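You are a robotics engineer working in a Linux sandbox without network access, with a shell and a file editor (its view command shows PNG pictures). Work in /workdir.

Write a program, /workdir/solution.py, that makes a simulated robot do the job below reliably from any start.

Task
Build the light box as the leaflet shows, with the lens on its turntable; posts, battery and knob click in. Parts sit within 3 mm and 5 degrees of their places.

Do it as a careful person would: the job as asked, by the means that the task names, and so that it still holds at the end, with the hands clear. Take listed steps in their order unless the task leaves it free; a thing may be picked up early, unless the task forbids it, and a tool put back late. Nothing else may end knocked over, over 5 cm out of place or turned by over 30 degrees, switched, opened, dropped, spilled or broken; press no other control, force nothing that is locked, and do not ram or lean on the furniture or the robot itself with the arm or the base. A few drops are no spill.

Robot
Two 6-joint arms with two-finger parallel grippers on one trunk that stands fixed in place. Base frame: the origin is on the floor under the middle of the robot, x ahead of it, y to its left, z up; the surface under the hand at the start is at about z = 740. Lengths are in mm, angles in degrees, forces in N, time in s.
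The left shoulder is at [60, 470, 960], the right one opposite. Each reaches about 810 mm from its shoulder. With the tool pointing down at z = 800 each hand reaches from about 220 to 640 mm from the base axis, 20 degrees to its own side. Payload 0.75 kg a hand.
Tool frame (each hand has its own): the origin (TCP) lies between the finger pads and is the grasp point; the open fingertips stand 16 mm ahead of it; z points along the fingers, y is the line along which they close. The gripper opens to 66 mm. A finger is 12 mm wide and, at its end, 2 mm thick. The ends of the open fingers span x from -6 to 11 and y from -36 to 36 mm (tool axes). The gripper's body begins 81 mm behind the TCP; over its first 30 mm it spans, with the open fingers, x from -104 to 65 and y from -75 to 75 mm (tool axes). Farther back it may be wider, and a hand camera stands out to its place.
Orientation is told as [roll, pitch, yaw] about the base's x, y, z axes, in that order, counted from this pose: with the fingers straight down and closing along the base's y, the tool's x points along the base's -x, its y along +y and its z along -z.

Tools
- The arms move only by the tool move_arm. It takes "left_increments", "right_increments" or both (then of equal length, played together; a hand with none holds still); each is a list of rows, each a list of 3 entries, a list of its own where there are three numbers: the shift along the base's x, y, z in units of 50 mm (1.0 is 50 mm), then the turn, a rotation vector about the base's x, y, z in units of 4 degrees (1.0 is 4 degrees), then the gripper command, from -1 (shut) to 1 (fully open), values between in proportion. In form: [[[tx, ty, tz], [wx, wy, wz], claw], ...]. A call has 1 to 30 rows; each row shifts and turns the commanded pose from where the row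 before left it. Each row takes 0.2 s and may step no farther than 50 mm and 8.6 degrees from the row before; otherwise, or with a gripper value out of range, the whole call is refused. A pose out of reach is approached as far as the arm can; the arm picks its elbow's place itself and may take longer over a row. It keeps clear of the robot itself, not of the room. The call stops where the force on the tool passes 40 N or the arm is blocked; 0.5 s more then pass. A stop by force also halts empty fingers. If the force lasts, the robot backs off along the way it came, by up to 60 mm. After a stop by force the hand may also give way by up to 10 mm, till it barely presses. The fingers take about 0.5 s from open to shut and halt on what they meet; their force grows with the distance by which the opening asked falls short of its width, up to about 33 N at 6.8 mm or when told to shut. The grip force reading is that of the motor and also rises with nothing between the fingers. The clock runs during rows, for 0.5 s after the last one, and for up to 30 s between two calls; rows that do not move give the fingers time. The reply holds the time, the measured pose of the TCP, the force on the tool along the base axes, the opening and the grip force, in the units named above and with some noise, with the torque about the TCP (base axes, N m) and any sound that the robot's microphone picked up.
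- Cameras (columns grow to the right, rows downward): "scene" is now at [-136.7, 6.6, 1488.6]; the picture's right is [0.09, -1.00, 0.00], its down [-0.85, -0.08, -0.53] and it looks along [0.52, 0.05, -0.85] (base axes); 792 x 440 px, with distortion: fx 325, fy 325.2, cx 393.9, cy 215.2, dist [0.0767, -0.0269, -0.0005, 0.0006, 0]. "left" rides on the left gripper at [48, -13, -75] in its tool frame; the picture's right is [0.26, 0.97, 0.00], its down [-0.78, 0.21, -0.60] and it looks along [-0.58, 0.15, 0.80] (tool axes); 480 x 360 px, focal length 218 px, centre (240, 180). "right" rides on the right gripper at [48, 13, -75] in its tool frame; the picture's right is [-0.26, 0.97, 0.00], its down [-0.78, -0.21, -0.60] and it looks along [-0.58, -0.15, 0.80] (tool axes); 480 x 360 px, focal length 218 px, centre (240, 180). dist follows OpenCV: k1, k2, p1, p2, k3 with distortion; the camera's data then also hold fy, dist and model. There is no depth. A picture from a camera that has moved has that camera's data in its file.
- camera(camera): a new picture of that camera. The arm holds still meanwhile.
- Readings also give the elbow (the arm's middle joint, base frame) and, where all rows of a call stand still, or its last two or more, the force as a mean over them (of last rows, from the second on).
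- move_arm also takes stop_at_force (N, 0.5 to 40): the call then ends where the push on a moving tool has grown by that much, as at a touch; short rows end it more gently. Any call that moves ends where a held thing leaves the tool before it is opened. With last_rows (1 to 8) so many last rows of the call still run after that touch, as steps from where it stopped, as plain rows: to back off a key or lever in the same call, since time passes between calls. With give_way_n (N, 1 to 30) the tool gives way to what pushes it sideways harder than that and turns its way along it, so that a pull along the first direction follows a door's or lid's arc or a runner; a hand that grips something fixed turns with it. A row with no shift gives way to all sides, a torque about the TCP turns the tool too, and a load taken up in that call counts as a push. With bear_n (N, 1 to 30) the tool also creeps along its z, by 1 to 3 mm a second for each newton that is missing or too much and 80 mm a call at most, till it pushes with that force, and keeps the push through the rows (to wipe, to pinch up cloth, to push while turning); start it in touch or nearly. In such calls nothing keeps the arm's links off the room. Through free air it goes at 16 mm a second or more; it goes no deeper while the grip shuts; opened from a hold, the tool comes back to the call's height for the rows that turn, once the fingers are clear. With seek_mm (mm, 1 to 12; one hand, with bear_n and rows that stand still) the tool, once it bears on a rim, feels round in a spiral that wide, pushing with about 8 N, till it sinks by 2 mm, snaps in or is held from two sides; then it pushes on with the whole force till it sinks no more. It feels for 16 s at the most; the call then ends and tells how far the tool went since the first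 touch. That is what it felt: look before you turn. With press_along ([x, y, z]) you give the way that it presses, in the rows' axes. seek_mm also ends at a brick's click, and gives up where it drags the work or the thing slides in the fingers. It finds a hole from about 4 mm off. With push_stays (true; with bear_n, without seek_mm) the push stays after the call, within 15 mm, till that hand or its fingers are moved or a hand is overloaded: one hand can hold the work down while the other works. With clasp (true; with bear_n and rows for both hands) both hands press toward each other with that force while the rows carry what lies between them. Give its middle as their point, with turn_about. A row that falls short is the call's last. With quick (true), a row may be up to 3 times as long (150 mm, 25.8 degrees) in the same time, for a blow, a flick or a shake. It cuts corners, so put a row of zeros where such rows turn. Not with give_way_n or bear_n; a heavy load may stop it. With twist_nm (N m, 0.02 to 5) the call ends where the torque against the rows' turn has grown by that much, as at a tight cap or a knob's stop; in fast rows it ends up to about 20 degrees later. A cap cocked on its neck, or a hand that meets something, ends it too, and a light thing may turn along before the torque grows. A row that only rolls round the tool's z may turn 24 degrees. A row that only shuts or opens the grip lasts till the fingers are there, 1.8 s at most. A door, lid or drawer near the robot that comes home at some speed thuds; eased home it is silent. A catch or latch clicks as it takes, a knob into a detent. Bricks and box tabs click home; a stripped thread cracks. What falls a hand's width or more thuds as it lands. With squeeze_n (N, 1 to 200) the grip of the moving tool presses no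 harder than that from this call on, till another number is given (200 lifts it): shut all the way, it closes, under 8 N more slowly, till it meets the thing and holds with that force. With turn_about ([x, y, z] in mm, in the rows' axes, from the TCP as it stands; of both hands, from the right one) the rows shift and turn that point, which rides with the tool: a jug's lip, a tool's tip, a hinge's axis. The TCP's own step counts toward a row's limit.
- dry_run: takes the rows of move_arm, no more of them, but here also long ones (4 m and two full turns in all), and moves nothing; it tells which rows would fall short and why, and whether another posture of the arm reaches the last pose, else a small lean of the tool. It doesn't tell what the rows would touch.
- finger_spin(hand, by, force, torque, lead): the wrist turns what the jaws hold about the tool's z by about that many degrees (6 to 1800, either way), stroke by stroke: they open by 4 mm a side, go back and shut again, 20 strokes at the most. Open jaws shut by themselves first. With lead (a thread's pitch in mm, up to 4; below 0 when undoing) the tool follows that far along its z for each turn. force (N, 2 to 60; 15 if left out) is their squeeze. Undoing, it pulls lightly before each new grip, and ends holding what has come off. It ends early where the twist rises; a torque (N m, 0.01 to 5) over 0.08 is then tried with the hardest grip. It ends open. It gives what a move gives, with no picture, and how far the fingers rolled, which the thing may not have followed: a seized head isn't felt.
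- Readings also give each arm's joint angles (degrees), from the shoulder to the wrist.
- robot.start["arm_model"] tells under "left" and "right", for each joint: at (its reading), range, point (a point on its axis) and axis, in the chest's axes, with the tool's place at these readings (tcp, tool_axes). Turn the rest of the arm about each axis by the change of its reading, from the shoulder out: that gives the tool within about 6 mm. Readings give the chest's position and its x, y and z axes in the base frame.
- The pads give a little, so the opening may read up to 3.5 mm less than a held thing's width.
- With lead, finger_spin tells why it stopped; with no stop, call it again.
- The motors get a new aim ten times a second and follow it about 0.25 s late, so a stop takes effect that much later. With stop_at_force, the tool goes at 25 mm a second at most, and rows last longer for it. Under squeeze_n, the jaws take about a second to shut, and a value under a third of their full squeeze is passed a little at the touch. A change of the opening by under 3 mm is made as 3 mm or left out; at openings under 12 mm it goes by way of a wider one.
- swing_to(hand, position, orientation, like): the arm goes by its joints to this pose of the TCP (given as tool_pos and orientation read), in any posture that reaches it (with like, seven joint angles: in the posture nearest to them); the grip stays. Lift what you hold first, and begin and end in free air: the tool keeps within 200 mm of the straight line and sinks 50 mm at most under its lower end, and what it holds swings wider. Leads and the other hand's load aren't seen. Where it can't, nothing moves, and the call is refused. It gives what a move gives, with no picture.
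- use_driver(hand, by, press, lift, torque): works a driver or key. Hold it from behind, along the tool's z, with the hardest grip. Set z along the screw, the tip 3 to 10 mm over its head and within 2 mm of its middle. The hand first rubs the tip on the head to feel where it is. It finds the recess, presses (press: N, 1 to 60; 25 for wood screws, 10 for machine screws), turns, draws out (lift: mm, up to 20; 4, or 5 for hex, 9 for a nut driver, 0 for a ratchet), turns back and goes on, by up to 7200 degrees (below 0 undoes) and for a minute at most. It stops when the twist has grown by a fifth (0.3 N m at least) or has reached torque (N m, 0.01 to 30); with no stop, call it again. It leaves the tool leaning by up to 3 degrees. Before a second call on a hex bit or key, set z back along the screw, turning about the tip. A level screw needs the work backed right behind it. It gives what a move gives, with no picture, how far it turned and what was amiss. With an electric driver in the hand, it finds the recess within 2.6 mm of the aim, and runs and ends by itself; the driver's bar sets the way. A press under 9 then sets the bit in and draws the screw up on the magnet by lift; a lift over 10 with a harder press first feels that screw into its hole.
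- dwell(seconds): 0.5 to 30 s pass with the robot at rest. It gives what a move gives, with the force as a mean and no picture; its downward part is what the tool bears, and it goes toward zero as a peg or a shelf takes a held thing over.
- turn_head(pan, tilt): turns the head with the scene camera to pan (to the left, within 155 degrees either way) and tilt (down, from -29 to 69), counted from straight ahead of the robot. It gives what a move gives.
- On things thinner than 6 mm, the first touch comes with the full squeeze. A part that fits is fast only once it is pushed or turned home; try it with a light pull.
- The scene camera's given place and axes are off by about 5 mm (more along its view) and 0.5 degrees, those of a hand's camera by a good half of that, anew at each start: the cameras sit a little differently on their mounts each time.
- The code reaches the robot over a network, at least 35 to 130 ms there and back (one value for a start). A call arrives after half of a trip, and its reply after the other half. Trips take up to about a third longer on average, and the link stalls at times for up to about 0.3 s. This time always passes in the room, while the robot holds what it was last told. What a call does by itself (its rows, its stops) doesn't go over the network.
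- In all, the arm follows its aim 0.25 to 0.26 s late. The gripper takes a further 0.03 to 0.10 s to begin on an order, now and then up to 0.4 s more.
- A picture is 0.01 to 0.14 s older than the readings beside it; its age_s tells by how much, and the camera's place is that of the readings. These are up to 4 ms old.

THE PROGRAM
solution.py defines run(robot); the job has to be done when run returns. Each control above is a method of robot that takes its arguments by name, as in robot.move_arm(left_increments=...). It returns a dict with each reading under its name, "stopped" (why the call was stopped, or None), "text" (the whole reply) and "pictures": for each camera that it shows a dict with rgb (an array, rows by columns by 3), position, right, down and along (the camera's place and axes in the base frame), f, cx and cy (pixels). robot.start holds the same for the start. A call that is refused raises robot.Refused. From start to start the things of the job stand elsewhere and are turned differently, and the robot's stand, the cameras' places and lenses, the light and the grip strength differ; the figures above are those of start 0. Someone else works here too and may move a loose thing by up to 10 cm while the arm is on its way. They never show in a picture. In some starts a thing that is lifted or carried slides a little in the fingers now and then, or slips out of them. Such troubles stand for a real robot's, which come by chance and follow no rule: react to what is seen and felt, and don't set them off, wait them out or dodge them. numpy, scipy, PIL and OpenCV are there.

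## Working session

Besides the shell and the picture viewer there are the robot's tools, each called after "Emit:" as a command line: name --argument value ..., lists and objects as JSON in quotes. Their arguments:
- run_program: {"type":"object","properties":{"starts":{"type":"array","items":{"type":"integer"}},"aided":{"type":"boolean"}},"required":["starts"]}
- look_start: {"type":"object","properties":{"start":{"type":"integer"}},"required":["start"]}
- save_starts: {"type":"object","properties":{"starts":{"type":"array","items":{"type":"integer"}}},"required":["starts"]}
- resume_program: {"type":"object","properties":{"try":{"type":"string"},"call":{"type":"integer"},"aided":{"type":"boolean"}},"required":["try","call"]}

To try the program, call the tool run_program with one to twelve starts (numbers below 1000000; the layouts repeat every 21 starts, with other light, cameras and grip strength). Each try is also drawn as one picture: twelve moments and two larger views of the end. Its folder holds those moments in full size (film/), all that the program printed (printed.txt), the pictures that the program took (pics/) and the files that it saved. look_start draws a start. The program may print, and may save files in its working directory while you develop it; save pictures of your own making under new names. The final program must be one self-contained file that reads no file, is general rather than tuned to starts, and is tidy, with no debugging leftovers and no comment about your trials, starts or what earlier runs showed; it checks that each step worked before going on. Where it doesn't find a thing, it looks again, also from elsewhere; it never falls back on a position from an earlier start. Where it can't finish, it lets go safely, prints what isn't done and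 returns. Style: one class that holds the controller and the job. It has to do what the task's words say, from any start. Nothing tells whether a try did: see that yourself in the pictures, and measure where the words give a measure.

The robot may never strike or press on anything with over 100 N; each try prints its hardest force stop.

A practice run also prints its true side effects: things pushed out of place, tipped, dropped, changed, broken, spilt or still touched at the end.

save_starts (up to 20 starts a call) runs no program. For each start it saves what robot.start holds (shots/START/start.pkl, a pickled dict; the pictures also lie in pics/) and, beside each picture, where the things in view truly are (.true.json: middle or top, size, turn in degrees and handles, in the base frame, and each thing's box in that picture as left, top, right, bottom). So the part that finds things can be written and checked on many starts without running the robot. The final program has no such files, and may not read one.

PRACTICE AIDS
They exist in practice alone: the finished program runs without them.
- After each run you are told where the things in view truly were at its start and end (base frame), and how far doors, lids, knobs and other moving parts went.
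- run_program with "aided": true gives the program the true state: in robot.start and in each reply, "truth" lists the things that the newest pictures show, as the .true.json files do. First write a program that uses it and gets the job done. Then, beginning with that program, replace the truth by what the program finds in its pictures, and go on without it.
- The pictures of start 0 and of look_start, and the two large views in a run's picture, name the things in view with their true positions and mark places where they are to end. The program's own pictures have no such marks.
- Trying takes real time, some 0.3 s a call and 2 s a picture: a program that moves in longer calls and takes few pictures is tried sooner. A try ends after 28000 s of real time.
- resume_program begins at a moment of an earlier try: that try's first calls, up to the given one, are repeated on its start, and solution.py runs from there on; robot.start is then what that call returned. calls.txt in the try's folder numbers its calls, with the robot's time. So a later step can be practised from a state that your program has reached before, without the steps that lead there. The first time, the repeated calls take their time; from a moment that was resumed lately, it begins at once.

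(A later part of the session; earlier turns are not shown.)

```bash
cd /workdir; cat src/5_*.py
```

```text
    # ------------------------------------------------------------ planning

    def room(self, *but, more=()):
        bodies = [body for body in self.parts + [self.deck, self.board] if not any(body is other for other in but)]
        placed = [(self.world(body), body.solids) for body in bodies]
        return arrange(placed + [(self.board.T @ LEAFLET[0], LEAFLET[1]), (frame(), SURROUNDINGS), *more])

    def solve(self, arm, T):
        return joints_for(arm.side, T @ inv(arm.flange.T @ arm.tool.T))

    def tool_at(self, arm, q):
        return links(arm.side, q)[-1] @ arm.flange.T @ arm.tool.T

    def hand_at(self, arm, T, gap):
        return put(T, arm.hand[:, :3] + (np.asarray(gap)[..., None] / 2 * arm.hand[:, 4])[..., None] * Y)

    def balls(self, arm, q, gap):
        """Centres and radii of the balls that fill hand and arm."""
        _, shoulder, elbow, _, wrist, flange = links(arm.side, q)
        shoulder, elbow, wrist = (T[..., None, :3, 3] for T in (shoulder, elbow, wrist))
        fore = wrist + (elbow - wrist) * np.linspace(0.15, 1, 6)[:, None]
        upper = elbow + (shoulder - elbow) * np.array([[0.2], [0.4]])
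        hand = self.hand_at(arm, flange @ arm.flange.T @ arm.tool.T, gap)
        return np.concatenate([hand, fore, upper], -2), np.r_[arm.hand[:, 3], [42] * 5, [52] * 3]

    def clearance(self, arm, q, gap, room, load=None, others=None):
        """The least gap between an arm, with a load, and the room or other balls."""
        centres, radii = self.balls(arm, q, gap)
        if load is not None:
            carried = put(self.tool_at(arm, q) @ load.T, load.kind.balls[:, :3])
            centres, radii = np.concatenate([centres, carried], -2), np.r_[radii, load.kind.balls[:, 3]]
        gaps = (distance(centres, room) - radii).min(-1)
        return gaps if others is None else np.minimum(gaps, apart(centres, radii, others[:, :3], others[:, 3]) - 10)

    def route(self, arm, goal, margin):
        """Joint postures that lead to a goal clear of everything, or None."""
        room, others = self.room(arm.load), self.blockers(arm)
        ends = np.array([self.posture(arm), goal])
        spare = self.clearance(arm, ends, arm.gap, room, arm.load, others) - 1.5

        def excess(q):
            needed = np.minimum(margin, (spare + 0.1 * norm((q[:, None] - ends) * LEVERS)).min(1))
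            return self.clearance(arm, q, arm.gap, room, arm.load, others) - needed

        def linked(a, b):
            between = np.linspace(a, b, 3 + int(norm((b - a) * LEVERS) / 12))
            return (excess(between[2::5]) >= 0).all() and (excess(between) >= 0).all()

        if spare[1] < -4:
            return None
        if linked(*ends):
            return ends
        vias = self.detours(arm, ends)
        vias = np.vstack([ends, vias[excess(vias) > 0][:260]])
        lengths = norm((vias[:, None] - vias) * LEVERS)
        tight = 25 / (np.clip(excess(vias), 0, 80) + 8)
        weights, tested = lengths * (1 + lengths / 500) * (1 + tight + tight[:, None]) + 30, set()
        for _ in range(200):
            onward = dijkstra(weights, indices=1, return_predecessors=True)[1]
            if onward[0] < 0:
                return None
            path = [0]
            while path[-1] != 1:
                path.append(onward[path[-1]])
            blocked = [(a, b) for a, b in zip(path, path[1:]) if (a, b) not in tested and not linked(vias[a], vias[b])]
            tested.update(zip(path, path[1:]))
            for a, b in blocked:
                weights[a, b] = weights[b, a] = 0
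            if not blocked:
                kept = [0]
                while kept[-1] < len(path) - 1:
                    kept.append(next(k for k in range(len(path) - 1, kept[-1], -1)
                                     if k == kept[-1] + 1 or linked(vias[path[kept[-1]]], vias[path[k]])))
                return vias[path][kept]
        return None

    def detours(self, arm, ends):
        """Postures worth passing between two others: drawn back and up from either, or raised from the way between."""
        count = 200
        scale = self.random.uniform(0.05, 1, (count, 1))**1.5
        up, back = 260 * scale.T * self.random.uniform(0, 1, (2, count))**2
        tools = shift(z=up) @ self.tool_at(arm, ends)[np.arange(count) % 2] @ shift(z=-back)
        drawn = self.solve(arm, tools @ twist(self.random.normal(size=(count, 6)) * scale * [25, 25, 25, 12, 12, 12]))
        between = ends[0] + np.clip(self.random.uniform(-0.2, 1.2, (count, 1)), 0, 1) * (ends[1] - ends[0])
        raised = between + 1.3 * scale * (self.random.normal(size=(count, 6)) * [12, 14, 14, 16, 16, 12] + [0, -20, 0, 0, 0, 0])
        vias = self.random.permutation(np.vstack([drawn, raised]))
        return vias[np.isfinite(strain(vias))]

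    def reach_cost(self, arm, tools, rise, leeway=0):
        """Strain of gripping or letting go at tool frames, with the way in along the fingers and the way up."""
        q = self.solve(arm, np.stack([tools, tools @ shift(z=-STAND_OFF), shift(z=rise) @ tools]))
        return np.where(np.abs(q - q[0]).max((0, -1)) < 50, strain(q, leeway).max(0), np.inf)

    def crowding(self, arm, tools, widths, rise, room, leeway=0):
        """Cost of how near the same moves come to other things."""
        stops = [(tools @ shift(z=-back), opening(widths)) for back in (0, 12, 28, STAND_OFF)]
        stops += [(shift(z=up) @ tools, widths) for up in (rise / 2, rise)]
        gaps, alive = np.full(len(tools), 30.0), np.arange(len(tools))
        for T, gap in stops:
            gaps[alive] = np.minimum(gaps[alive], leeway + self.clearance(arm, self.solve(arm, T[alive]), gap[alive], room))
            alive = np.flatnonzero(gaps > 0)
        return np.where(gaps > 0, 5 / (np.abs(gaps) + 1.5), np.inf)

    def access(self, arm, sort, T, grips, widths, rise, room, leeway=0):
        """For each grip on a part at T, the least cost among the part's like turns and the tool frame for it."""
        tools = each(T @ sort.turns, grips).reshape(len(sort.turns), len(grips), 4, 4)
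        costs = self.reach_cost(arm, tools, rise, leeway)
        costs += norm(self.solve(arm, tools)[..., 3::2]) / 150
        open_ = np.isfinite(costs)
        costs[open_] += self.crowding(arm, tools[open_], np.broadcast_to(widths, costs.shape)[open_], rise, room, leeway)
        return costs.min(0), tools[costs.argmin(0), np.arange(len(grips))]

    def final_grips(self, part, place):
        """For each arm, the cost of building the part in with each grip."""
        sort, room = part.kind, self.room(part)
        goal = self.deck.T @ place
        return [sort.costs + self.access(arm, sort, goal, sort.grips, sort.widths, sort.entry + HOVER, room)[0]
                for arm in self.arms]

    def plan_set_down(self, arm, part, grip, width, finals):
        """Where to put a part down so that a hand can take it with a final grip, or else with any."""
        sort, room = part.kind, self.room(part)
        spots = put(inv(self.board.T) @ self.deck.T, grid([-72, -36, 0, 36, 72], [-72, -36, 0, 36, 72], [0]))[:, :2]
        spots = np.vstack([spots, grid([-115, -70], [-220, -270, -320])])
        lying = each(spin(Z, np.arange(0, 360, 15)), np.array([
            shift(z=-put(rest, skin(sort.solids))[:, 2].min()) @ shift(*-put(rest, [sort.middle])[0, :2]) @ rest
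            for rest in sort.rests]))
        poses = self.board.T @ each(frame(np.c_[spots, self.ground(spots)]), lying)
        above = distance(put(shift(z=40) @ poses, sort.balls[:, :3]), room)
        beside = distance(put(shift(z=14) @ poses, sort.balls[:, :3]), room)
        costs = self.reach_cost(arm, poses @ grip, 30)
        open_ = np.flatnonzero(np.isfinite(costs) & ((np.minimum(above, beside) - sort.balls[:, 3]).min(1) > 9))
        costs = costs[open_] + self.crowding(arm, poses[open_] @ grip, np.full(len(open_), width), 30, room)
        keep = np.argsort(costs + self.random.uniform(0, 1, len(costs)))[:min(3600 // len(sort.turns), np.isfinite(costs).sum())]
        poses, costs = poses[open_][keep], costs[keep]
        plans = [Record(cost=cost + 25, pose=pose, taker=None) for cost, pose in zip(costs[:1], poses)]
        from_above = (sort.rests[0] @ sort.grips)[:, 2, 2] < -0.25
        for taker, final in zip(self.arms, np.where(from_above, finals, np.inf)):
            good = np.argsort(final)[:min(24, np.isfinite(final).sum())]
            grips = each(sort.turns[::1 + len(sort.turns) // 13], sort.grips[good])
            if len(grips) and len(poses):
                which = np.resize(good, len(grips))
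                tools = each(poses, grips)
                totals = (costs[:, None] + final[which]).ravel() + self.reach_cost(taker, tools, sort.rise)
                widths = np.resize(sort.widths[which], len(tools))
                best, cost = cheapest(totals, lambda k: self.crowding(taker, tools[k], widths[k], sort.rise, room))
                if best is not None:
                    plans.append(Record(cost=cost, pose=poses[best // len(grips)], taker=None))
        return best_of(plans)

    def plan_hand_over(self, arm, part, grip, width, finals):
        """How to hold a part out so that the other hand can take it with a final grip."""
        sort, taker, room = part.kind, self.other(arm), self.room(part)
        final = finals[taker is self.arms[1]]
        good = np.argsort(final)[:min(60, np.isfinite(final).sum())]
        grips = each(sort.turns[::1 + len(sort.turns) // 13], sort.grips[good])
        which, radii = np.resize(good, len(grips)), arm.hand[:, 3]
        gaps = np.full(len(grips), 30.0)
        for leaving, coming in ((0, 0), (25, 0), (0, 25)):
            giving = self.hand_at(arm, grip @ shift(z=-leaving), opening(width))
            taking = self.hand_at(taker, grips @ shift(z=-coming), opening(sort.widths[which]))
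            gaps = np.minimum(gaps, apart(taking, radii, giving, radii))
        grips, which, gaps = grips[gaps > 4], which[gaps > 4], gaps[gaps > 4]
        if not len(grips):
            return None
        turns = pointing(*grid(np.arange(-120, 121, 20), np.arange(0, 106, 15), [-90, -45, 0, 45, 90, 180]).T)
        poses = turns @ inv(frame(axes=grip[:3, :3])) @ frame(-sort.middle)
        poses = each(frame(grid([330, 410], [-140, -70, 0, 70, 140], [1030, 1080])), poses)
        costs = self.reach_cost(arm, poses @ grip, 0) + 1.5 * (1 - poses[:, 2, 2]) + (poses[:, 2, 3] - 900) / 150
        keep = np.argsort(costs + self.random.uniform(0, 1.5, len(costs)))[:min(400, np.isfinite(costs).sum())]
        poses, tools = poses[keep], each(poses[keep], grips)
        totals = (costs[keep, None] + final[which] + 15 / gaps).ravel() + self.reach_cost(taker, tools, 0)
        load = Record(T=inv(grip), kind=sort)

        def crowded(k):
            giving, taking = self.solve(arm, poses[k // len(grips)] @ grip), self.solve(taker, tools[k] @ shift(z=-20))
            gap = np.minimum(self.clearance(arm, giving, WIDEST, room, load), self.clearance(taker, taking, WIDEST, room))
            (a, a_radii), (b, b_radii) = self.balls(arm, giving, width), self.balls(taker, taking, width)
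            return np.where((gap > 25) & (apart(a[:, -12:], a_radii[-12:], b, b_radii) > 20)
                            & (apart(a, a_radii, b[:, -12:], b_radii[-12:]) > 20), 0, np.inf)

        best, cost = cheapest(totals, crowded)
        if best is None:
            return None
        return Record(cost=cost, pose=poses[best // len(grips)], taker=taker, grip=grips[best % len(grips)],
                      width=sort.widths[which[best % len(grips)]])

    def plan_change(self, arm, part, grip, width, finals):
        """The best way from a grip to a final one."""
        plans = [self.plan_set_down(arm, part, grip, width, finals)] if part.kind.set_down else []
        if not any(plan and plan.cost < 25 for plan in plans):
            plans.append(self.plan_hand_over(arm, part, grip, width, finals))
        return best_of(plans)

    def plan_pick(self, part, finals, direct_only=False):
        """The arm and grip with which to take up a resting part."""
        sort, room, T = part.kind, self.room(part), self.world(part)
        costs, tools = (np.concatenate(column) for column in zip(*[
            self.access(arm, sort, T, sort.grips, sort.widths, sort.rise, room) for arm in self.arms]))

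        def pick(k, cost, direct=False):
            return Record(cost=cost, part=part, arm=self.arms[k // len(sort.grips)], grip=inv(T) @ tools[k],
                          width=sort.widths[k % len(sort.grips)], direct=direct)

        direct = costs + np.concatenate(finals)
        plans = [pick(direct.argmin(), direct.min(), True)] if np.isfinite(direct.min()) else []
        if direct.min() > 9 and not direct_only:
            costs = costs + np.tile(sort.costs, 2)
            for k in np.argsort(costs + self.random.uniform(0, 2, len(costs)))[:min(30, np.isfinite(costs).sum())]:
                plan = pick(k, costs[k] + 3)
                change = self.plan_change(plan.arm, part, plan.grip, plan.width, finals)
                if change:
                    plan.cost += change.cost
                    plans.append(plan)
                if sum(plan.cost < 25 for plan in plans) > 3 or len(plans) > 7:
                    break
        return best_of(plans)

    def plan_fetch(self, parts, finals):
        plan = best_of(self.plan_pick(part, finals, direct_only=True) for part in parts)
        return plan if plan and plan.cost < 9 else best_of([plan] + [self.plan_pick(part, finals) for part in parts[:2]])

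    def footing(self, part):
        """The level frame on the board under a lying part, y along its width, and the part's sizes from there."""
        x, y, _ = put(part.T, [part.kind.middle])[0]
        foot = shift(x, y, BOARD_TOP) @ spin(Z, 90 + np.arctan2(part.T[1, 0], part.T[0, 0]) / RAD)
        return foot, np.abs(put(inv(foot) @ part.T, skin(part.solids[:1]))).max(0)

    def room_at_rest(self, part):
        """What will stand round a part once the hands have put back their loads."""
        loads = [arm.load for arm in self.arms if arm.load]
        return self.room(part, *loads, more=[(self.board.T @ load.origin, load.solids) for load in loads])

    def remoteness(self, part, foot):
        """A function that tells how far, round the things on the board, and turned, footings of a part lie from one."""
        corner, cell = np.array([-100, -420]), 5
        cells = grid(np.arange(70), np.arange(170)).reshape(70, 170, 2) * cell + corner
        taken = distance(put(self.board.T, np.dstack([cells, np.full((70, 170), BOARD_TOP + 10)])), self.room(part)) < 0
        gaps = cell * (cv2.distanceTransform(np.uint8(~taken), cv2.DIST_L2, 5) - 0.5)
        toll = np.interp(gaps - self.footing(part)[1][:2].min(), [-30, 0, 25], [80, 12, 0])
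        ways = 10 * np.maximum(norm(cells - foot[:2, 3]), cell) - 9 * cell
        steps = cell * norm(grid(np.arange(-2, 3), np.arange(-2, 3))).reshape(5, 5)
        for _ in range(80):
            ways = np.minimum(ways, grey_erosion(ways, structure=-steps) + toll)

        def remoteness(feet):
            turn = np.arccos(np.clip(np.abs(feet[..., :3, 0] @ foot[:3, 0]), 0, 1)) / RAD
            way = sample(ways.T.astype(np.float32) - 1e4, (feet[..., :2, 3] - corner) / cell) + 1e4
            return np.hypot(way, turn * (part.solids[0, 6] == 0))

        return remoteness

    def plan_harbour(self, part, least):
        """The nearest footing, at least so far off, on and round which a hand can take a part."""
        (foot, size), rise, room = self.footing(part), part.kind.rise, self.room_at_rest(part)
        choices = grid(np.arange(20, 171, 15), np.arange(-300, 361, 15), np.arange(-90, 90, 15))
        feet = shift(*choices[:, :2].T, BOARD_TOP) @ spin(Z, choices[:, 2])
        feet = feet[distance(put(self.board.T @ feet, contour(size, part.solids[0, 6], 15)), room).min(1) > 12]
        tools = self.board.T @ each(feet, shift(z=0.65 * size[2]) @ pointing(0, [22.5, 37.5, 45, 52.5]) @ frame(-PAD))
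        remoteness = self.remoteness(part, foot)(feet)
        remoteness[remoteness < least] = np.inf
        near, plans = frame(grid([-5, 5], [-5, 5], [0])), []

        def surcharge(k):
            around = each(near, tools[k])
            costs = self.reach_cost(arm, around, rise) + self.crowding(arm, around, np.full(len(around), 2 * size[1]), rise, room)
            return costs.reshape(len(near), -1).max(0)

        for arm in self.arms:
            costs = np.repeat(remoteness, 4) / 25 + np.where(self.reach_cost(arm, tools, rise, -1) < 9, 0, np.inf)
            best, cost = cheapest(costs, surcharge, 64, 80)
            plans += [] if best is None else [Record(cost=cost, foot=feet[best // 4])]
        return best_of(plans)

    def strokes(self, part):
        """Straight strokes of a stick at a lying part: for each step the stick's frame, the part's footing,
        and a penalty for what the part has brushed against so far."""
        (foot, size), is_round = self.footing(part), part.solids[0, 6]
        half, rounding, asides = ((0, 0), size[0] + 6, [0]) if is_round else (size[:2], 11.5, np.arange(-36, 37, 6))
        azimuth, aside = grid(np.arange(0, 360, 7.5), asides).T
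        lines = spin(Z, azimuth) @ shift(y=aside)
        ahead = put(lines, grid(np.arange(-90, 1), [0], [0]))[..., :2]
        backs = 91 - (norm(np.maximum(np.abs(ahead) - half, 0)) < rounding + 9).argmax(1)
        rods = (lines @ shift(-backs))[backs < 91, None] @ shift(np.arange(0, 100, 3))
        feet = foot @ pushed(half, rounding, rods[..., 0, 3] + 1j * rods[..., 1, 3])
        gaps = distance(put(self.board.T @ feet, contour(size, is_round, 6)), self.room_at_rest(part)).min(-1)
        gaps = np.minimum(gaps, (BOARD_SOLIDS[0, 3:5] - np.abs(feet[..., :2, 3] - BOARD_SOLIDS[0, :2])).min(-1) - 14)
        brushes = np.maximum(np.minimum(gaps[:, :1], 5) - np.minimum.accumulate(gaps, 1), 0)
        return self.board.T @ foot @ rods @ shift(z=STICK_HEIGHT), feet, brushes**(3 if is_round else 2) / 3

    def plan_stick(self, arm, starts, ends, costs, room):
        """The one of some strokes that an arm can best make with a post."""
        stick = arm.load or Record(T=inv(POST.grips[STICK_GRIPS][0]), kind=POST)
        poses = np.array([shift(z=STICK_LIFT) @ starts, starts, (starts + ends) / 2, ends, shift(z=STICK_LIFT) @ ends])
        q = self.solve(arm, poses @ inv(stick.T))

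        def crowded(k):
            gap = self.clearance(arm, q[:, k], 20, room, stick).min(0)
            return np.where(gap > 1, 5 / np.abs(gap), np.inf)

        best, cost = cheapest(costs + strain(q).max(0), crowded, 96, 60)
        return None if best is None else Record(cost=cost, which=best)

    def plan_push(self, arm, part):
        """The stroke that brings a lying part nearest to where a hand can take it. A round part is pushed
        with a flat side of the post."""
        (sticks, feet, brushes), foot = self.strokes(part), self.footing(part)[0]
        turns = POST.turns if part.solids[0, 6] else spin(Z, np.arange(0, 360, 22.5))
        for least in (14, 50, 100):
            harbour = self.plan_harbour(part, least)
            if harbour is None:
                break
            remoteness = self.remoteness(part, harbour.foot)
            gains = remoteness(foot) - remoteness(feet) - brushes
            best = (gains - 0.25 * np.arange(gains.shape[1])).argmax(1)
            lines, stops = np.tile(np.arange(len(best)), 2), np.r_[best, (best + 3) // 2]
            starts, ends = each(sticks[lines, 0], turns), each(sticks[lines, stops + 1], turns)
            costs = np.repeat(np.where(gains > 5, -gains / 5, np.inf)[lines, stops], len(turns))
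            if plan := self.plan_stick(arm, starts, ends, costs, self.room(part, arm.load)):
                plan.start, plan.end = inv(self.world(part)) @ [starts[plan.which], ends[plan.which]]
                plan.outcome = inv(part.T) @ feet[lines, stops][plan.which // len(turns)] @ inv(foot) @ part.T
                return plan
        return None

    def plan_rake(self, arm, part):
        """How to get a post into a hand as a stick, if that hand can push a part nearer with it."""
        finals = [np.where(STICK_GRIPS & (other is arm), 0, np.inf) for other in self.arms]
        stroke = self.plan_push(arm, part)
        fetch = stroke and self.plan_fetch(self.loose(POST), finals)
        return fetch and Record(cost=stroke.cost + 2 * fetch.cost, arm=arm, fetch=fetch, finals=finals)

    def plan_stroke(self, tools, costs, width, way, room):
        """The arm and the one of some tool frames with which to start along a way."""
        plans = []
        for arm in self.arms:
            totals = costs + self.reach_cost(arm, tools, 20) + self.reach_cost(arm, frame(way) @ tools, 20)
            totals += norm(self.solve(arm, tools)[..., 3::2]) / 150
            best, cost = cheapest(totals, lambda k: self.crowding(arm, tools[k], np.full(len(k), width), 20, room))
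            plans += [] if best is None else [Record(cost=cost, arm=arm, tool=tools[best])]
        return best_of(plans)

    def plan_touch(self, point, gap, way, wish):
        """How to bring the fingertips to a point and on along a way, the fingers pointing about as wished."""
        choices = grid(np.arange(-90, 91, 15), np.arange(0, 46, 7.5), [-90, -45, 0, 45, 90])
        tools = frame(point) @ pointing(*choices.T) @ frame(-TIP)
        plan = self.plan_stroke(tools, 10 * norm(tools[:, :3, 2] - wish)**2, gap, way, self.room())
        if plan is None:
            raise RuntimeError("no hand can push there")
        return plan

    def viewpoint(self, arm, points, others=None, unlike=(), nearest=130, margin=20):
        """A posture from which an arm's camera sees points well, if possible from another side than before."""
        middle = points.mean(0)
        ray = camera_mount(arm.side)[:3, :3] @ unit([0, -0.2, 1])
        aimed = frame(axes=Rotation.align_vectors([Z], [ray])[0].as_matrix())
        choices = grid(np.array([1, 1.3, 1.7, 2.3, 3.1]) * nearest, np.arange(-150, 151, 15), [15, 30, 45, 60, 72],
                       [-90, -60, -30, 0, 30, 60, 90, 180])
        looks = pointing(*choices[:, 1:].T)
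        tools = frame(middle) @ looks @ shift(z=-choices[:, 0]) @ aimed @ frame(-arm.camera.T[:3, 3])
        q = self.solve(arm, tools)
        costs = 0.3 * strain(q) + 3 * np.log(choices[:, 0]) + ((choices[:, 2] - 45) / 35)**2
        costs += norm((q - self.posture(arm)) * LEVERS) / 900
        for direction in unlike[-3:]:
            costs += 3 * np.maximum(looks[:, :3, 2] @ direction, 0)**8
        room, others = self.room(), self.blockers(arm) if others is None else others
        view = Record(arm=Record(gap=WIDEST), camera=arm.camera, dist=None, focal=218, centre=(240, 180),
                      free=np.pad(np.ones((330, 450), np.float32), 15))
        self.mask_fingers(view)

        def unseen(k):
            clear = self.clearance(arm, q[k], WIDEST, room, None, others) > margin
            eyes, shares = tools[k[clear]] @ arm.camera.T, np.zeros(len(k))
            shown = sample(view.free, project(view, put(inv(eyes), points))) > 0.99
            shares[clear] = (shown & ~hidden(eyes[:, None, :3, 3], points, room, others)).mean(1)
            return np.where(shares > 0, -4 * np.log(shares + 0.01), np.inf)

        best, cost = cheapest(costs, unseen, 128, 40)
        return None if best is None else Record(arm=arm, q=q[best], cost=cost, along=unit(middle - put(tools[best], [arm.camera.T[:3, 3]])[0]))
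```

```bash
cd /workdir; cat src/6_*.py; sed -n 1,300p src/7_*.py
```

```text
    # ------------------------------------------------------------ moving

    def send(self, arm, orders):
        """Plays joint orders as rows. Gives the reason for a stop, if any."""
        q = [arm.order]
        for order in orders:
            q += list(np.linspace(q[-1], order, 2 + int(strides(arm.side, np.array([q[-1], order]))[0] / 0.9))[1:])
        for at in range(0, len(q) - 1, 30):
            some = np.array(q[at:at + 31])
            poses = links(arm.side, some - sag(some))[-1]
            shifts, turns = np.diff(poses[:, :3, 3], axis=0), untwist(poses[1:] @ inv(poses[:-1]))[:, 3:]
            rows = [[(by / 50).tolist(), (turn / 4).tolist(), arm.claw] for by, turn in zip(shifts, turns)]
            reply = self.robot.move_arm(**{arm.name + "_increments": rows})
            before, arm.order = arm.read, some[-1]
            self.take_readings(reply)
            self.wander(arm, norm((arm.read - before) * LEVERS))
            self.clicked |= any(word in str(reply.get("heard")) for word in ("snap", "click"))
            if reply["stopped"]:
                self.rest(arm)
                return reply["stopped"]
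        return None

    def rest(self, arm):
        """Takes the posture that the arm has come to as the one that it was told."""
        arm.aim, arm.order = arm.read.copy(), arm.read.copy()

    def wander(self, arm, way):
        """The farther a hand goes, the less its present error tells about the next."""
        kept = np.exp(-(way / 250)**1.5)
        arm.tool.T = twist(kept * untwist(arm.tool.T))
        self.cov[arm.tool.at] *= kept
        self.cov[:, arm.tool.at] *= kept
        self.doubt(arm.tool, np.sqrt(1 - kept**2) * np.array(DRIFT))

    def give(self, arm, q, force):
        """How far the joints yield while the fingers exert a force."""
        pad = frame(put(self.tool_at(arm, q), [PAD])[0])
        return force @ joint_steps(arm.side, q, pad)[:3] / RAD / 1000 / STIFFNESS

    def follow(self, arm, postures, trust=1.0, force=None):
        """Moves through postures, leading each joint by its slack. `trust` is the share of the miss at the end
        that is laid to the arm's own errors and not to chance or to a touch."""
        aims = np.vstack([arm.aim, paced(arm.side, np.vstack([arm.aim, postures - arm.offset]))])
        steps, lead, orders = np.diff(aims, axis=0), np.clip(arm.order - arm.aim, -slack(arm.aim), slack(arm.aim)), []
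        for aim, step in zip(aims, np.vstack([steps[:1], steps])):
            lead = np.where(np.abs(step * LEVERS) > 0.08, np.sign(step) * slack(aim), lead)
            orders.append(aim + lead + (0 if force is None else self.give(arm, aim + arm.offset, force)))
        arm.aim = aims[-1]
        stopped = self.send(arm, np.array(orders + orders[-1:]))
        if stopped:
            raise RuntimeError(f"the {arm.name} arm was stopped: {stopped}")
        miss = trust * (arm.read - arm.aim)
        arm.aim, arm.order = arm.aim + miss, arm.order + miss

    def aimed(self, arm):
        return self.tool_at(arm, arm.aim + arm.offset)

    def straight(self, arm, T):
        """Postures on the straight line from where the tool is aimed to T."""
        start = self.aimed(arm)
        step = untwist(inv(start) @ T)
        q = self.solve(arm, start @ twist(np.linspace(0, 1, 2 + int(norm(step) / 10))[1:, None] * step))
        if not np.isfinite(strain(q, 4)).all() or np.abs(q[-1] - arm.aim).max() > 90:
            raise RuntimeError(f"the {arm.name} arm can't go straight there")
        return q

    def slide(self, arm, T, trust=1.0):
        """Goes straight to T. Gives by how much the tool fell short, in the base frame."""
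        self.follow(arm, self.straight(arm, T), trust)
        return T[:3, 3] - self.world(arm.tool)[:3, 3]

    def creep(self, arm, T, heading, points, trust):
        """Goes on toward T without turning shoulder or elbow back, which would make them jump.
        The wrist rather leans a little to keep points of the tool on their lines."""
        here, goal = arm.aim + arm.offset, self.straight(arm, T)[-1]
        J = joint_steps(arm.side, goal, frame(put(T, points).mean(0)))
        onward = np.linalg.solve(J, np.r_[heading, 0, 0, 0]) * [0, 1, 1, 0, 0, 0]
        J = np.vstack([J[:3] - 0.7 * np.outer(heading, heading) @ J[:3], 1.5 * J[3:]])
        bounds = np.where(onward > 0, here, -np.inf), np.where(onward < 0, here, np.inf)
        self.follow(arm, lsq_linear(J, J @ goal, bounds, "bvls").x[None], trust)

    def settle(self, arm, T, heading, points, within):
        """Creeps up to T along a heading, again till points of the tool lie within a distance of their lines."""
        for _ in range(4):
            self.creep(arm, T, heading, points, 0.6)
            if norm(np.cross(put(self.world(arm.tool), points) - put(T, points), heading)).max() < within:
                return

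    def bear_down(self, arm, T, force):
        """Pushes straight down, the tool being at T. Gives the reason for a stop, if any."""
        q = self.solve(arm, T)
        give = self.give(arm, q, -force * Z)
        stopped = self.send(arm, [q - arm.offset + give + np.clip(12 * give, -slack(q), slack(q))] * 3)
        arm.aim = arm.read
        return stopped

    def ease(self, arm):
        """Stops pushing and stays."""
        self.send(arm, arm.read[None])
        self.rest(arm)

    def set_gap(self, arm, gap):
        claw = float(2 * gap / WIDEST - 1)
        if claw != arm.claw:
            arm.claw = claw
            self.send(arm, arm.order[None])

    def way_to(self, arm, goal, margins):
        """A route with the widest margin that can be had; the other arm makes way where it must."""
        other = self.other(arm)
        for margin in margins:
            path = self.route(arm, goal, margin)
            if path is None and other.load is None and not self.parked(other):
                aside = self.route(other, PARKED, margin)
                if aside is not None:
                    self.follow(other, aside[1:])
                    path = self.route(arm, goal, margin)
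            if path is not None:
                break
        return path

    def travel(self, arm, goal):
        path = self.way_to(arm, goal, (22, 14, 8, 4))
        if path is None:
            raise RuntimeError(f"no free way for the {arm.name} arm")
        self.follow(arm, path[1:])

    def parked(self, arm):
        return np.abs(self.posture(arm) - PARKED).max() < 5

    def park(self, *arms):
        for arm in sorted(arms, key=lambda arm: -self.world(arm.tool)[2, 3]):
            if not self.parked(arm):
                self.travel(arm, PARKED)

    def sweep(self, arm, tools):
        """The balls of an arm at tool frames that it is about to go to."""
        centres, radii = self.balls(arm, self.solve(arm, np.array(tools)), WIDEST)
        return np.c_[centres.reshape(-1, 3), np.tile(radii, len(tools))]

    def make_way(self, arm, tools):
        other = self.other(arm)
        if self.clearance(other, self.posture(other), other.gap, self.room(), None, self.sweep(arm, tools)) < 8:
            self.park(other)

    # ------------------------------------------------------------ finding

    def survey(self):
        """Finds the deck and the parts, and learns the errors of arms and cameras."""
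        for arm in self.arms:
            self.follow(arm, PARKED[None])
        self.find_deck()
        self.take_stock()
        for arm in self.arms:
            self.park(self.other(arm))
            self.calibrate(arm)

    def find_deck(self):
        """Finds the bright square of the deck with the head, wherever it stands."""
        poses = each(frame(grid(np.arange(320, 660, 6), np.arange(-300, 240, 6), [DECK_HEIGHT])), spin(Z, np.arange(-9, 10, 3)))
        border = rim(-110, 110, -110, 110, 0, step=30)
        before, cov = self.deck.T, self.cov.copy()
        for pan, tilt in ((0, 45), (10, 52), (-10, 40)):
            self.robot.turn_head(pan=pan, tilt=tilt)
            view = self.take_picture()
            brightness = cv2.GaussianBlur(view.image.mean(2), (0, 0), 1)
            inside, outside = (sample(brightness, project(view, put(inv(self.world(self.head)) @ poses, border[:, :3] + by * border[:, 9:12])))
                               for by in (-7, 7))
            self.deck.T = poses[(np.clip(inside - outside, -20, 14) + inside / 25).mean(1).argmax()]
            self.doubt(self.deck, [8, 8, 1.5, 0.05, 0.05, 2], anew=True)
            if self.fit(view, self.deck, 0.6):
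                self.board.T = self.deck.T
                self.cov[self.board.at] = self.cov[self.deck.at]
                self.cov[:, self.board.at] = self.cov[:, self.deck.at]
                return
        self.deck.T, self.cov = before, cov
        raise RuntimeError("the deck is not to be seen")

    def calibrate(self, arm):
        """Looks at the deck and the fingers from several sides."""
        sides, good = [], 0
        for nearest in (230, 200, 170, 170, 200, 230):
            spot = self.viewpoint(arm, put(self.deck.T, DECK_EDGES[::6, :3] + Z), unlike=sides, nearest=nearest, margin=50)
            self.travel(arm, spot.q)
            sides.append(spot.along)
            view = self.take_picture(arm)
            self.fit(view, arm.tool)
            self.mask_fingers(view)
            good += self.fit(view, self.deck, 0.6) > 0
            if good == 3:
                return
        raise RuntimeError(f"the {arm.name} camera doesn't see the deck")

    def loose(self, sort):
        return [part for part in self.parts if part.kind is sort and part.place is None]

    def built(self, place):
        return next((part for part in self.parts if part.place is place), None)

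    def forget(self, part):
        self.parts = [other for other in self.parts if other is not part]

    def spot(self, view, sort, spots=WORK_AREA):
        """Adds a part of a sort where a view shows one."""
        T, merit = self.detect(view, sort, spots) if sort.colour else (None, 0)
        if merit < 0.3:
            return None
        T, uneven = settled(sort, T, self.ground)
        part = self.new_part(sort, T, FIXED)
        self.doubt_rest(part, 4, 8, uneven)
        return part

    def doubt_rest(self, part, far, turn, uneven):
        tilt = 7 if uneven else 0.3
        about = inv(part.T) @ frame(put(part.T, [part.kind.middle])[0])
        lean = tilt * min(1, 40 / part.solids[0, 3:5].max())
        self.doubt(part, [far, far, 3 if uneven else 0.4, lean, lean, turn if len(part.kind.turns) < 9 else 0.1], about, anew=True)

    def take_stock(self):
        """Looks over the whole table with the head."""
        self.park(*[arm for arm in self.arms if arm.load is None])
        view = self.look()
        for sort in (LENS, BAR, BATTERY, KNOB, RAIL, TURNTABLE):
            for _ in range(sum(other is sort for other, _ in STEPS) - sum(part.kind is sort for part in self.parts)):
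                self.spot(view, sort)

    def inspect(self, points, *bodies, arms=None, sides=None, **wishes):
        """Has a free hand look at points from the best place for it, unlike the sides seen so far. Gives the view, if any."""
        sides = [] if sides is None else sides
        for _ in range(3):
            spot = best_of(self.viewpoint(arm, points, unlike=sides, **wishes) for arm in arms or self.arms if arm.load is None)
            if spot is None:
                return None
            sides.append(spot.along)
            if (path := self.way_to(spot.arm, spot.q, (22, 14))) is not None:
                self.follow(spot.arm, path[1:])
                self.set_gap(spot.arm, WIDEST)
                return self.look(spot.arm, *bodies)
        return None

    def outline(self, part):
        points = skin(part.solids[:1] + [0, 0, 0, 1.5, 1.5, 0, 0], 12)
        points = put(self.world(part), points[self.random.permutation(len(points))[:60]])
        return points[distance(points, self.room(part)) > -2] + 1.5 * Z

    def search(self, sort):
        """Looks for a missing part with the head, then from near by."""
        self.take_stock()
        for x, y in SEARCH_PLACES:
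            if self.loose(sort):
                return
            patch = grid(x + np.arange(-60, 61, 30), y + np.arange(-60, 61, 30), [0])
            patch[:, 2] = self.ground(patch) + 10
            if view := self.inspect(put(self.board.T, patch), nearest=170):
                self.spot(view, sort, WORK_AREA[norm(WORK_AREA - [x, y]) < 220])
        if not self.loose(sort):
            raise RuntimeError(f"the {sort.name} is not to be found")

    def examine(self, part):
        """Measures a loose part from near by, from up to three sides, or gives it up as lost."""
        sort, sides = part.kind, []
        for _ in range(3):
            view = self.inspect(self.outline(part), sides=sides, nearest=110 + part.solids[0, 3:6].max() / 2)
            if view is None:
                break
            if sort.colour:
                was = put(inv(self.board.T) @ self.world(part), [sort.middle])[0, :2]
                self.forget(part)
                part = (self.spot(view, sort, was + grid(*[np.arange(-24, 25, 1.5)] * 2))
                        or self.spot(view, sort, was + grid(*[np.arange(-120, 121, 3)] * 2)))
                if part is None:
                    return
            if self.fit(view, part):
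                if sort is BATTERY:
                    self.turn_battery(view, part)
                part.sure = bool(self.fit(view, part))
            if part.sure:
                return
        self.forget(part)

    def find(self, sort):
        """Makes sure of the loose parts of a sort."""
        for _ in range(3):
            if not self.loose(sort):
                self.search(sort)
            for part in self.loose(sort):
                if not part.sure:
                    self.examine(part)
            if self.loose(sort) and all(part.sure for part in self.loose(sort)):
                return
        raise RuntimeError(f"the {sort.name} can't be made out")

    # ------------------------------------------------------------ handling

    def holds(self, arm):
        return arm.gap > max(arm.width - 4.5, 0.6)

    def close_on(self, arm, part, grip, width):
        """Closes a hand on a resting or held part."""
        def tool(back):
            return self.world(part) @ grip @ shift(z=-back)

        if not self.held(part):
            self.make_way(arm, [tool(0), tool(STAND_OFF), shift(z=part.kind.rise) @ tool(0)])
        self.set_gap(arm, opening(width))
        self.travel(arm, self.solve(arm, tool(STAND_OFF)))
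        part.sure = False
        if not self.look(arm, part).met[0] and not self.held(part) and part.place is None:
            raise RuntimeError(f"the {part.name} is not where it was")
        heading = tool(0)[:3, 2]
        self.slide(arm, tool(32), 0.8)
        self.settle(arm, tool(24), heading, [PAD], (opening(width) - width) / 4)
        if self.slide(arm, tool(0), trust=0) @ heading > 4:
            self.slide(arm, tool(STAND_OFF), trust=0)
            raise RuntimeError(f"the fingers met something on their way to the {part.name}")
        arm.width = width
        self.set_gap(arm, 0)
        if not self.holds(arm) or arm.gap > width + 2:
            self.let_go(arm)
            raise RuntimeError(f"the fingers did not close on the {part.name}")
        part.sure = True

    def grasp(self, arm, part, grip, width):
        self.close_on(arm, part, grip, width)
        about = self.world(arm.tool) @ frame(PAD)
        seat = untwist(inv(about) @ self.world(part) @ grip @ frame(PAD)) * [1, 0, 1, 0, 1, 0]
        part.parent, part.T = arm.tool, frame(PAD) @ twist(seat) @ frame(-PAD) @ inv(grip)
        self.hang(part, arm.tool, [1.2, 0.3, 1.2, 0.6, 2, 0.6], about)
        arm.load = part

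    def let_go(self, arm):
        """Opens a hand and draws it back along its fingers."""
        self.ease(arm)
        self.set_gap(arm, opening(arm.width))
        arm.load = None
        self.slide(arm, self.aimed(arm) @ shift(z=-STAND_OFF))

    def put_down(self, arm, base, spread):
        part = arm.load
        self.hang(part, base, spread, frame(self.world(part)[:3, 3]))
        self.let_go(arm)

    def check_load(self, arm, *watchers):
        """Measures how the load sits in the fingers."""
        part = arm.load
        if not self.holds(arm):
            raise RuntimeError(f"the {part.name} has slipped out")
        self.doubt(part, SLIDE, inv(part.T) @ frame(PAD))
        for watcher in watchers or [arm]:
            self.look(watcher, part)

    def pick(self, plan):
        arm, part = plan.arm, plan.part
        part.origin = inv(self.board.T) @ self.world(part)
        self.grasp(arm, part, plan.grip, plan.width)
        self.slide(arm, shift(z=part.kind.rise) @ self.aimed(arm))
        self.check_load(arm)

    def hand_over(self, arm, plan):
        part = arm.load
        self.travel(arm, self.solve(arm, plan.pose @ inv(part.T)))
        self.check_load(arm)
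        self.grasp(plan.taker, part, plan.grip, plan.width)
        self.let_go(arm)
        self.check_load(plan.taker)

    def set_down(self, arm, pose):
        def tool(height):
            return shift(z=height) @ pose @ inv(part.T)

        part = arm.load
        self.make_way(arm, [tool(30), tool(0), tool(0) @ shift(z=-STAND_OFF)])
        self.travel(arm, self.solve(arm, tool(max(30, part.kind.rise))))
        self.check_load(arm)
        self.slide(arm, tool(8))
        self.slide(arm, tool(-1.5), trust=0)
        self.put_down(arm, self.board, [2, 2, 1, 2, 2, 3])
        part.sure = bool(self.look(arm, part).met[0])

    def change_grip(self, arm, finals):
        part = arm.load
        plan = self.plan_change(arm, part, inv(part.T), arm.width, finals)
        if plan is None:
            raise RuntimeError(f"no way to take the {part.name} as it must be held")
        if plan.taker:
            self.hand_over(arm, plan)
        else:
            self.set_down(arm, plan.pose)

    # ------------------------------------------------------------ pushing far parts nearer

    def within_reach(self, part):
        sort, T, room = part.kind, self.world(part), self.room_at_rest(part)
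        return min(self.access(arm, sort, T, sort.grips, sort.widths, sort.rise, room, -1)[0].min() for arm in self.arms) < 6

    def push(self, arm, part, plan):
        """One stroke with the post that a hand holds."""
        def tool(pose, height):
            return shift(z=height) @ self.world(part) @ pose @ inv(stick.T)

        stick = arm.load
        tools = [tool(pose, height) for pose in (plan.start, plan.end) for height in (0, STICK_LIFT)]
        self.make_way(arm, tools)
        self.travel(arm, self.solve(arm, tools[1]))
        self.check_load(arm)
        self.inspect(np.vstack([self.outline(part)[:30], put(self.world(stick), POST.sights)]), part, stick,
                     arms=[self.other(arm)], others=self.sweep(arm, tools), nearest=170)
        self.slide(arm, tool(plan.start, 20), 0.8)
        self.slide(arm, tool(plan.start, 0), 0.5)
        part.sure = False
        self.slide(arm, tool(plan.end, 0), 0)
        self.slide(arm, tool(plan.end @ frame(5 * unit((inv(plan.end) @ plan.start)[:3, 3])), STICK_LIFT))
        part.T = part.T @ plan.outcome

    def rake(self, part):
        """Pushes a part that no hand can take to where one can. A post serves as a stick and goes back to its rack."""
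        sort = part.kind
        self.find(POST)
        plan = best_of(self.plan_rake(arm, part) for arm in self.arms)
        if plan is None:
            raise RuntimeError(f"the {sort.name} is out of reach")
        arm = plan.arm
        self.pick(plan.fetch)
        if not plan.fetch.direct:
            self.change_grip(plan.fetch.arm, plan.finals)
        for _ in range(16):
            plan = self.plan_push(arm, part)
            if plan is None:
                break
            self.push(arm, part, plan)
            self.examine(part)
            if not self.loose(sort):  # the other hand can't see there
                self.parts.append(part)
                break
            part = self.loose(sort)[0]
            if self.within_reach(part):
                break
        self.put_back()

    # ------------------------------------------------------------ sliding the deck

    def shove(self, arm, way, force, free=0):
        """Goes along a way with a force. The deck goes along once the hand has gone the free part of it."""
        start = self.world(arm.tool)
        try:
```

```bash
cd /workdir; sed -n 301,620p src/7_*.py
```

```text
            self.follow(arm, self.straight(arm, frame(way + free * unit(way)) @ self.aimed(arm)), 0, force)
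        finally:
            gone = (self.world(arm.tool) - start)[:3, 3] * [1, 1, 0]
            self.deck.T = frame(max(norm(gone) - free, 0) * unit(gone)) @ self.deck.T
            self.doubt(self.deck, [3, 3, 0.1, 0.02, 0.02, 1 + norm(gone) / 15])
        arm.aim = arm.read
        self.look(arm)

    def draw_deck(self):
        """Draws a far deck nearer by the turntable, which sits on its pin."""
        def way():
            return (self.board.T - self.deck.T)[:3, 3] * [1, 1, 0] - draw * X

        draw = np.clip(self.board.T[0, 3] - HANDY_DECK, 0, LONGEST_DRAW)
        draw = draw if draw > 60 else min(draw, LEFT_MOVED - 6)
        if norm(way()) < 20:
            return
        part = self.built(STEPS[0][1])
        tools = each(self.world(part) @ TURNTABLE.turns, TURNTABLE.grips)
        plan = self.plan_stroke(tools, np.resize(TURNTABLE.costs, len(tools)), 58, way(), self.room(part))
        if plan is None:
            raise RuntimeError("no hand can draw the deck")
        arm, force = plan.arm, 12
        self.make_way(arm, [plan.tool, frame(way()) @ plan.tool])
        self.close_on(arm, part, inv(self.world(part)) @ plan.tool, 58)
        try:
            for _ in range(8):
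                before = way()
                if norm(before) < 7:
                    break
                self.shove(arm, before * min(0.7, 25 / norm(before)), force * unit(before) - 4 * Z)
                force += 3 * (norm(before - way()) < 4)
        finally:
            self.let_go(arm)
        self.look(arm, part)

    def return_deck(self):
        """Pushes the deck back toward its first place with both fingertips at its near side."""
        for force in (10, 12, 15, 18, 21):
            moved = inv(self.deck.T) @ self.board.T
            if norm(moved[:2, 3]) < LEFT_MOVED or moved[0, 3] < 20:
                return
            way = (moved[0, 3] - 20) * self.deck.T[:3, 0]
            tools = self.deck.T @ shift(-120, -5, -10) @ pointing(0, np.arange(15, 46, 7.5)) @ frame(-TIP)
            plan = self.plan_stroke(tools, np.zeros(len(tools)), WIDEST, way, self.room())
            if plan is None:
                break
            self.bring_tips(plan, WIDEST, self.deck)
            self.slide(plan.arm, plan.tool, 0.5)
            self.shove(plan.arm, way, force * unit(way), 7)
            self.ease(plan.arm)
            self.slide(plan.arm, shift(-20, 0, 25) @ self.aimed(plan.arm))
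        raise RuntimeError("the deck does not slide back")

    def bring_tips(self, plan, gap, body):
        """Brings the fingertips over the place of a planned touch on a body, and corrects the plan by a look."""
        relative = inv(self.world(body)) @ plan.tool
        self.make_way(plan.arm, [plan.tool, shift(z=30) @ plan.tool])
        self.set_gap(plan.arm, gap)
        self.travel(plan.arm, self.solve(plan.arm, shift(z=20) @ plan.tool))
        self.look(plan.arm, *[body] * (body is not self.deck))
        plan.tool = self.world(body) @ relative
        self.slide(plan.arm, shift(z=12) @ plan.tool, 0.8)

    # ------------------------------------------------------------ building in

    def watch(self, arm, tools, sides):
        """Has the other hand look at where a load is about to go in."""
        part = arm.load
        under = [other for other in self.parts if other.kind is part.kind.under and other.place is not None]
        view = self.inspect(put(self.world(part), part.kind.sights), *under, part, arms=[self.other(arm)], sides=sides,
                            others=self.sweep(arm, tools), nearest=part.kind.nearest)
        if view and not view.met[-1]:
            self.cov[part.at, part.at] += self.mishap(part) / 9

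    def stand_off(self, part, place):
        """How far a load's feet are from where they belong: on the level, and upward."""
        feet = put(inv(self.deck.T @ place) @ self.world(part), part.kind.feet) - part.kind.feet
        return norm(feet[:, :2]).max(), feet[:, 2].max()

    def lower(self, arm, place, tool):
        """Takes a load down into its place, pushing where it sticks. Tells whether it got in."""
        part, sort, force = arm.load, arm.load.kind, 0
        for _ in range(24):
            before = self.stand_off(part, place)[1]
            if before < (4 if sort.clicks else 2):
                return True
            goal = max(before - np.clip(abs(sort.entry - 1.5 - before), 6, 40), -1)
            if force:
                self.bear_down(arm, tool(before), force)
            else:
                self.creep(arm, tool(goal), -Z, put(part.T, sort.feet), 0)
                arm.aim = arm.read
            if len(sort.feet) > 1 and before > sort.entry - 8:
                self.check_load(arm, self.other(arm))
            gone = before - self.stand_off(part, place)[1]
            force = 0 if gone > (1.2 if force else 0.4 * (before - goal)) else force + 6
            if force > (12 if before < sort.entry - 6 else sort.shove):
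                return before < np.clip(sort.entry - 6, 4, 25)
        return False

    def seat(self, arm, place, tool, home):
        """Gives a lowered load the last push. Tells whether it is safe to let go."""
        part, sort = arm.load, arm.load.kind
        if sort.clicks and home:
            self.press(arm, tool(1), (14, 22, 29))
        elif self.stand_off(part, place)[1] < 4:
            self.creep(arm, tool(-1.5), -Z, put(part.T, sort.feet), 0)
        if self.clicked:
            return True
        self.ease(arm)
        self.check_load(arm, self.other(arm))
        aside, above = self.stand_off(part, place)
        return aside < sort.play + 2 * (sort.entry > 0) and above < max(sort.entry - 5, 3)

    def press(self, arm, tool, forces):
        """Pushes down, harder each time, till there is a click."""
        for force in forces:
            if self.clicked or self.bear_down(arm, tool, force) or self.world(arm.tool)[2, 3] < tool[2, 3] - 7:
                break
        self.doubt(self.deck, [0.7, 0.7, 0.01, 0.01, 0.01, 0.2])

    def press_top(self, part):
        """Presses a part home with the fingertips; they stand on both sides of a post's pin."""
        gap, top = (10 if part.kind is POST else 0), 2 * part.kind.middle
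        plan = self.plan_touch(put(self.world(part), [top])[0] + 14 * Z, gap, -14 * Z, -Z)
        plan.tool = shift(z=-14) @ plan.tool
        self.bring_tips(plan, gap, part)
        self.settle(plan.arm, shift(z=6) @ plan.tool, -Z, [TIP], 1.2)
        self.creep(plan.arm, plan.tool, -Z, [TIP], 0)
        self.press(plan.arm, plan.tool, (14, 26, 34, 40, 48))
        self.ease(plan.arm)
        self.slide(plan.arm, shift(z=30) @ self.aimed(plan.arm))

    def insert(self, arm, place, grip, home):
        """Lowers a load into a place, which is its home or else its rack, and lets go."""
        part, sort, watcher = arm.load, arm.load.kind, self.other(arm)
        turn = min(sort.turns, key=lambda turn: norm(untwist(inv(self.deck.T @ place @ turn @ inv(part.T)) @ grip)))

        def tool(height):
            return shift(z=height) @ self.deck.T @ place @ turn @ inv(part.T)

        hover = sort.entry + HOVER
        tools = [tool(hover), tool(hover / 2), tool(0), tool(0) @ shift(z=-STAND_OFF)]
        self.make_way(arm, tools)
        self.travel(arm, self.solve(arm, tool(hover)))
        self.check_load(arm)
        self.clicked, sides = False, [unit(self.world(part)[:3, 3] - self.world(arm.camera)[:3, 3])]
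        for attempt in range(8):
            for views in range(3):
                if self.uncertainty(part) > sort.play / 3 or views == attempt % 2 == 0:
                    self.watch(arm, tools, sides)
            self.slide(arm, tool(sort.entry + 11), 0.8)
            if not self.look(watcher, part).met[0]:
                self.watch(arm, tools, sides)
            self.settle(arm, tool(sort.entry + 5), -Z, put(part.T, sort.feet), sort.play / 2)
            if self.lower(arm, place @ turn, tool) and self.seat(arm, place @ turn, tool, home):
                break
            self.ease(arm)
            self.slide(arm, tool(hover), 0.5)
            self.doubt(self.deck, [0.7, 0.7, 0.01, 0.01, 0.01, 0.15])
            self.check_load(arm, arm, watcher)
        else:
            raise RuntimeError(f"the {sort.name} does not go in")
        self.put_down(arm, self.deck if home else self.board, [1.5, 1.5, 1.5, 1, 1, 1.5])
        if not home:
            part.T = part.origin
        elif part.T[2, 3] < place[2, 3] - 2:
            part.T = place @ turn

    def miss(self, part, place):
        """How far a part lies from a place: on the level, upward, and turned. And the place's like turn for it."""
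        sort = part.kind
        errors = untwist(frame(-sort.middle) @ inv(place @ sort.turns) @ part.T @ frame(sort.middle))
        best = norm(errors[:, 3:]).argmin()
        error = errors[best]
        return np.array([norm(error[:2]), error[2], norm(error[3:5] if len(sort.turns) > 9 else error[3:])]), place @ sort.turns[best]

    def measure(self, part):
        """Fits a part from where the hands stand, else from a better place."""
        part.sure = any([self.look(arm, part).met[0] for arm in self.arms])
        if not part.sure and (view := self.inspect(self.outline(part), part, nearest=part.kind.nearest)):
            part.sure = bool(view.met[0])

    def confirm(self, part, place):
        """Books a part that was let go as built in, if it is; one that has not clicked yet is pressed home first."""
        self.measure(part)
        if part.kind.clicks and not self.clicked and part.sure and (self.miss(part, place)[0] < [3, 7, 6]).all():
            self.press_top(part)
            self.doubt(part, [0.3, 0.3, 1.5, 0.3, 0.3, 0.3])
            self.measure(part)
        miss, exact = self.miss(part, place)
        if part.kind.clicks and (self.clicked or part.sure and (miss < [2, 0.8, 3]).all()):
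            part.T, part.fast = exact, True
            self.doubt(part, [0.2, 0.2, 0.2, 0.1, 0.1, 0.3], anew=True)
        elif part.kind.clicks or not part.sure or (miss > [2.4, 2.2, 4]).any():
            raise RuntimeError(f"the {part.name} is not home")
        part.place = place

    def holder(self):
        return next((arm for arm in self.arms if arm.load), None)

    def deliver(self, place, home=True):
        """Puts the load into a place if the grip allows it, and tells so; else changes the grip."""
        arm = self.holder()
        part, sort = arm.load, arm.load.kind
        cost, tool = self.access(arm, sort, self.deck.T @ place, inv(part.T)[None], arm.width, sort.entry + HOVER,
                                 self.room(part), leeway=2)
        if cost[0] < 12:
            self.insert(arm, place, tool[0], home)
        else:
            self.change_grip(arm, self.final_grips(part, place))
        return cost[0] < 12

    def put_back(self):
        """Returns a load to where it was taken from."""
        for _ in range(3):
            arm = self.holder()
            if arm and arm.load.kind.colour:
                self.set_down(arm, self.board.T @ arm.load.origin)
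            elif arm:
                self.deliver(inv(self.deck.T) @ self.board.T @ arm.load.origin, home=False)

    def step(self, sort, place):
        """One step of the leaflet."""
        if self.holder() and self.holder().load.kind is not sort:
            self.put_back()
        if sort is LENS and not self.holder():
            self.draw_deck()
        for _ in range(6):
            if self.holder():
                part = self.holder().load
                if self.deliver(place):
                    return self.confirm(part, place)
            else:
                self.find(sort)
                parts = self.loose(sort)
                parts = [part for part in parts if norm((self.world(part) - self.deck.T @ place)[:2, 3]) < 25] or parts
                if plan := self.plan_fetch(parts, self.final_grips(parts[0], place)):
                    self.pick(plan)
                elif sort.set_down:
                    self.rake(parts[0])
                else:
                    break
        raise RuntimeError(f"the {sort.name} can't be brought to its place")

    def recover(self):
        """After trouble: finds out what the hands still hold, and gets empty ones clear."""
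        for arm in self.arms:
            self.rest(arm)
            part = arm.load
            if part and part.parent is arm.tool and not self.holds(arm):
                self.hang(part, self.board, FIXED, frame())
                part.T, part.sure, arm.load = part.origin, False, None
                self.doubt(part, [3, 3, 3, 2, 2, 4], anew=True)
            elif part and part.parent is not arm.tool:
                self.let_go(arm)

    def persist(self, action, *arguments, tries=5):
        """Tries an action till it works. Tells whether it did."""
        for attempt in range(tries):
            try:
                if attempt:
                    self.recover()
                action(*arguments)
                return True
            except (RuntimeError, self.robot.Refused) as trouble:
                print(f"Trouble: {trouble}.")
        return False

    def review(self):
        """Looks over the finished work and strikes off what has come out of place."""
        def astray(part):
            return (self.miss(part, part.place)[0] > [3, 3, 5]).any()

        lying, sides, seen = [part for part in self.parts if part.place is not None and not part.fast], [], False
        for part in lying:
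            self.doubt(part, [1, 1, 1, 0.5, 0.5, 0.5])
        for _ in range(2):
            view = self.inspect(put(self.deck.T, grid([-95, 0, 95], [-85, 0, 85], [80, 170])), *lying, sides=sides, nearest=240)
            seen = seen | (np.array(view.met if view else [0] * len(lying)) > 0)
        for part, found in zip(lying, seen):
            if astray(part) or not found:
                part.T = self.miss(part, part.place)[1]
                self.doubt(part, [2, 2, 2, 1, 1, 1], anew=True)
                view = self.inspect(self.outline(part), part, nearest=part.kind.nearest)
                if view and view.met[0] and astray(part):
                    part.place = None

    def empty_hands(self):
        self.recover()
        self.put_back()

    def build(self):
        if self.persist(self.survey, tries=2):
            for _ in range(2):
                if not all(self.built(place) or self.persist(self.step, sort, place) for sort, place in STEPS):
                    break
                self.persist(self.review, tries=2)
                if all(self.built(place) for _, place in STEPS):
                    break
            self.persist(self.empty_hands, tries=2)
            self.persist(self.return_deck, tries=3)
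            self.persist(self.park, *self.arms, tries=2)
        undone = [sort.name for sort, place in STEPS if not self.built(place)]
        print("Not done: " + ", ".join(undone) + "." if undone else "The light box is built.")


def run(robot):
    LightBoxBuilder(robot).build()
```

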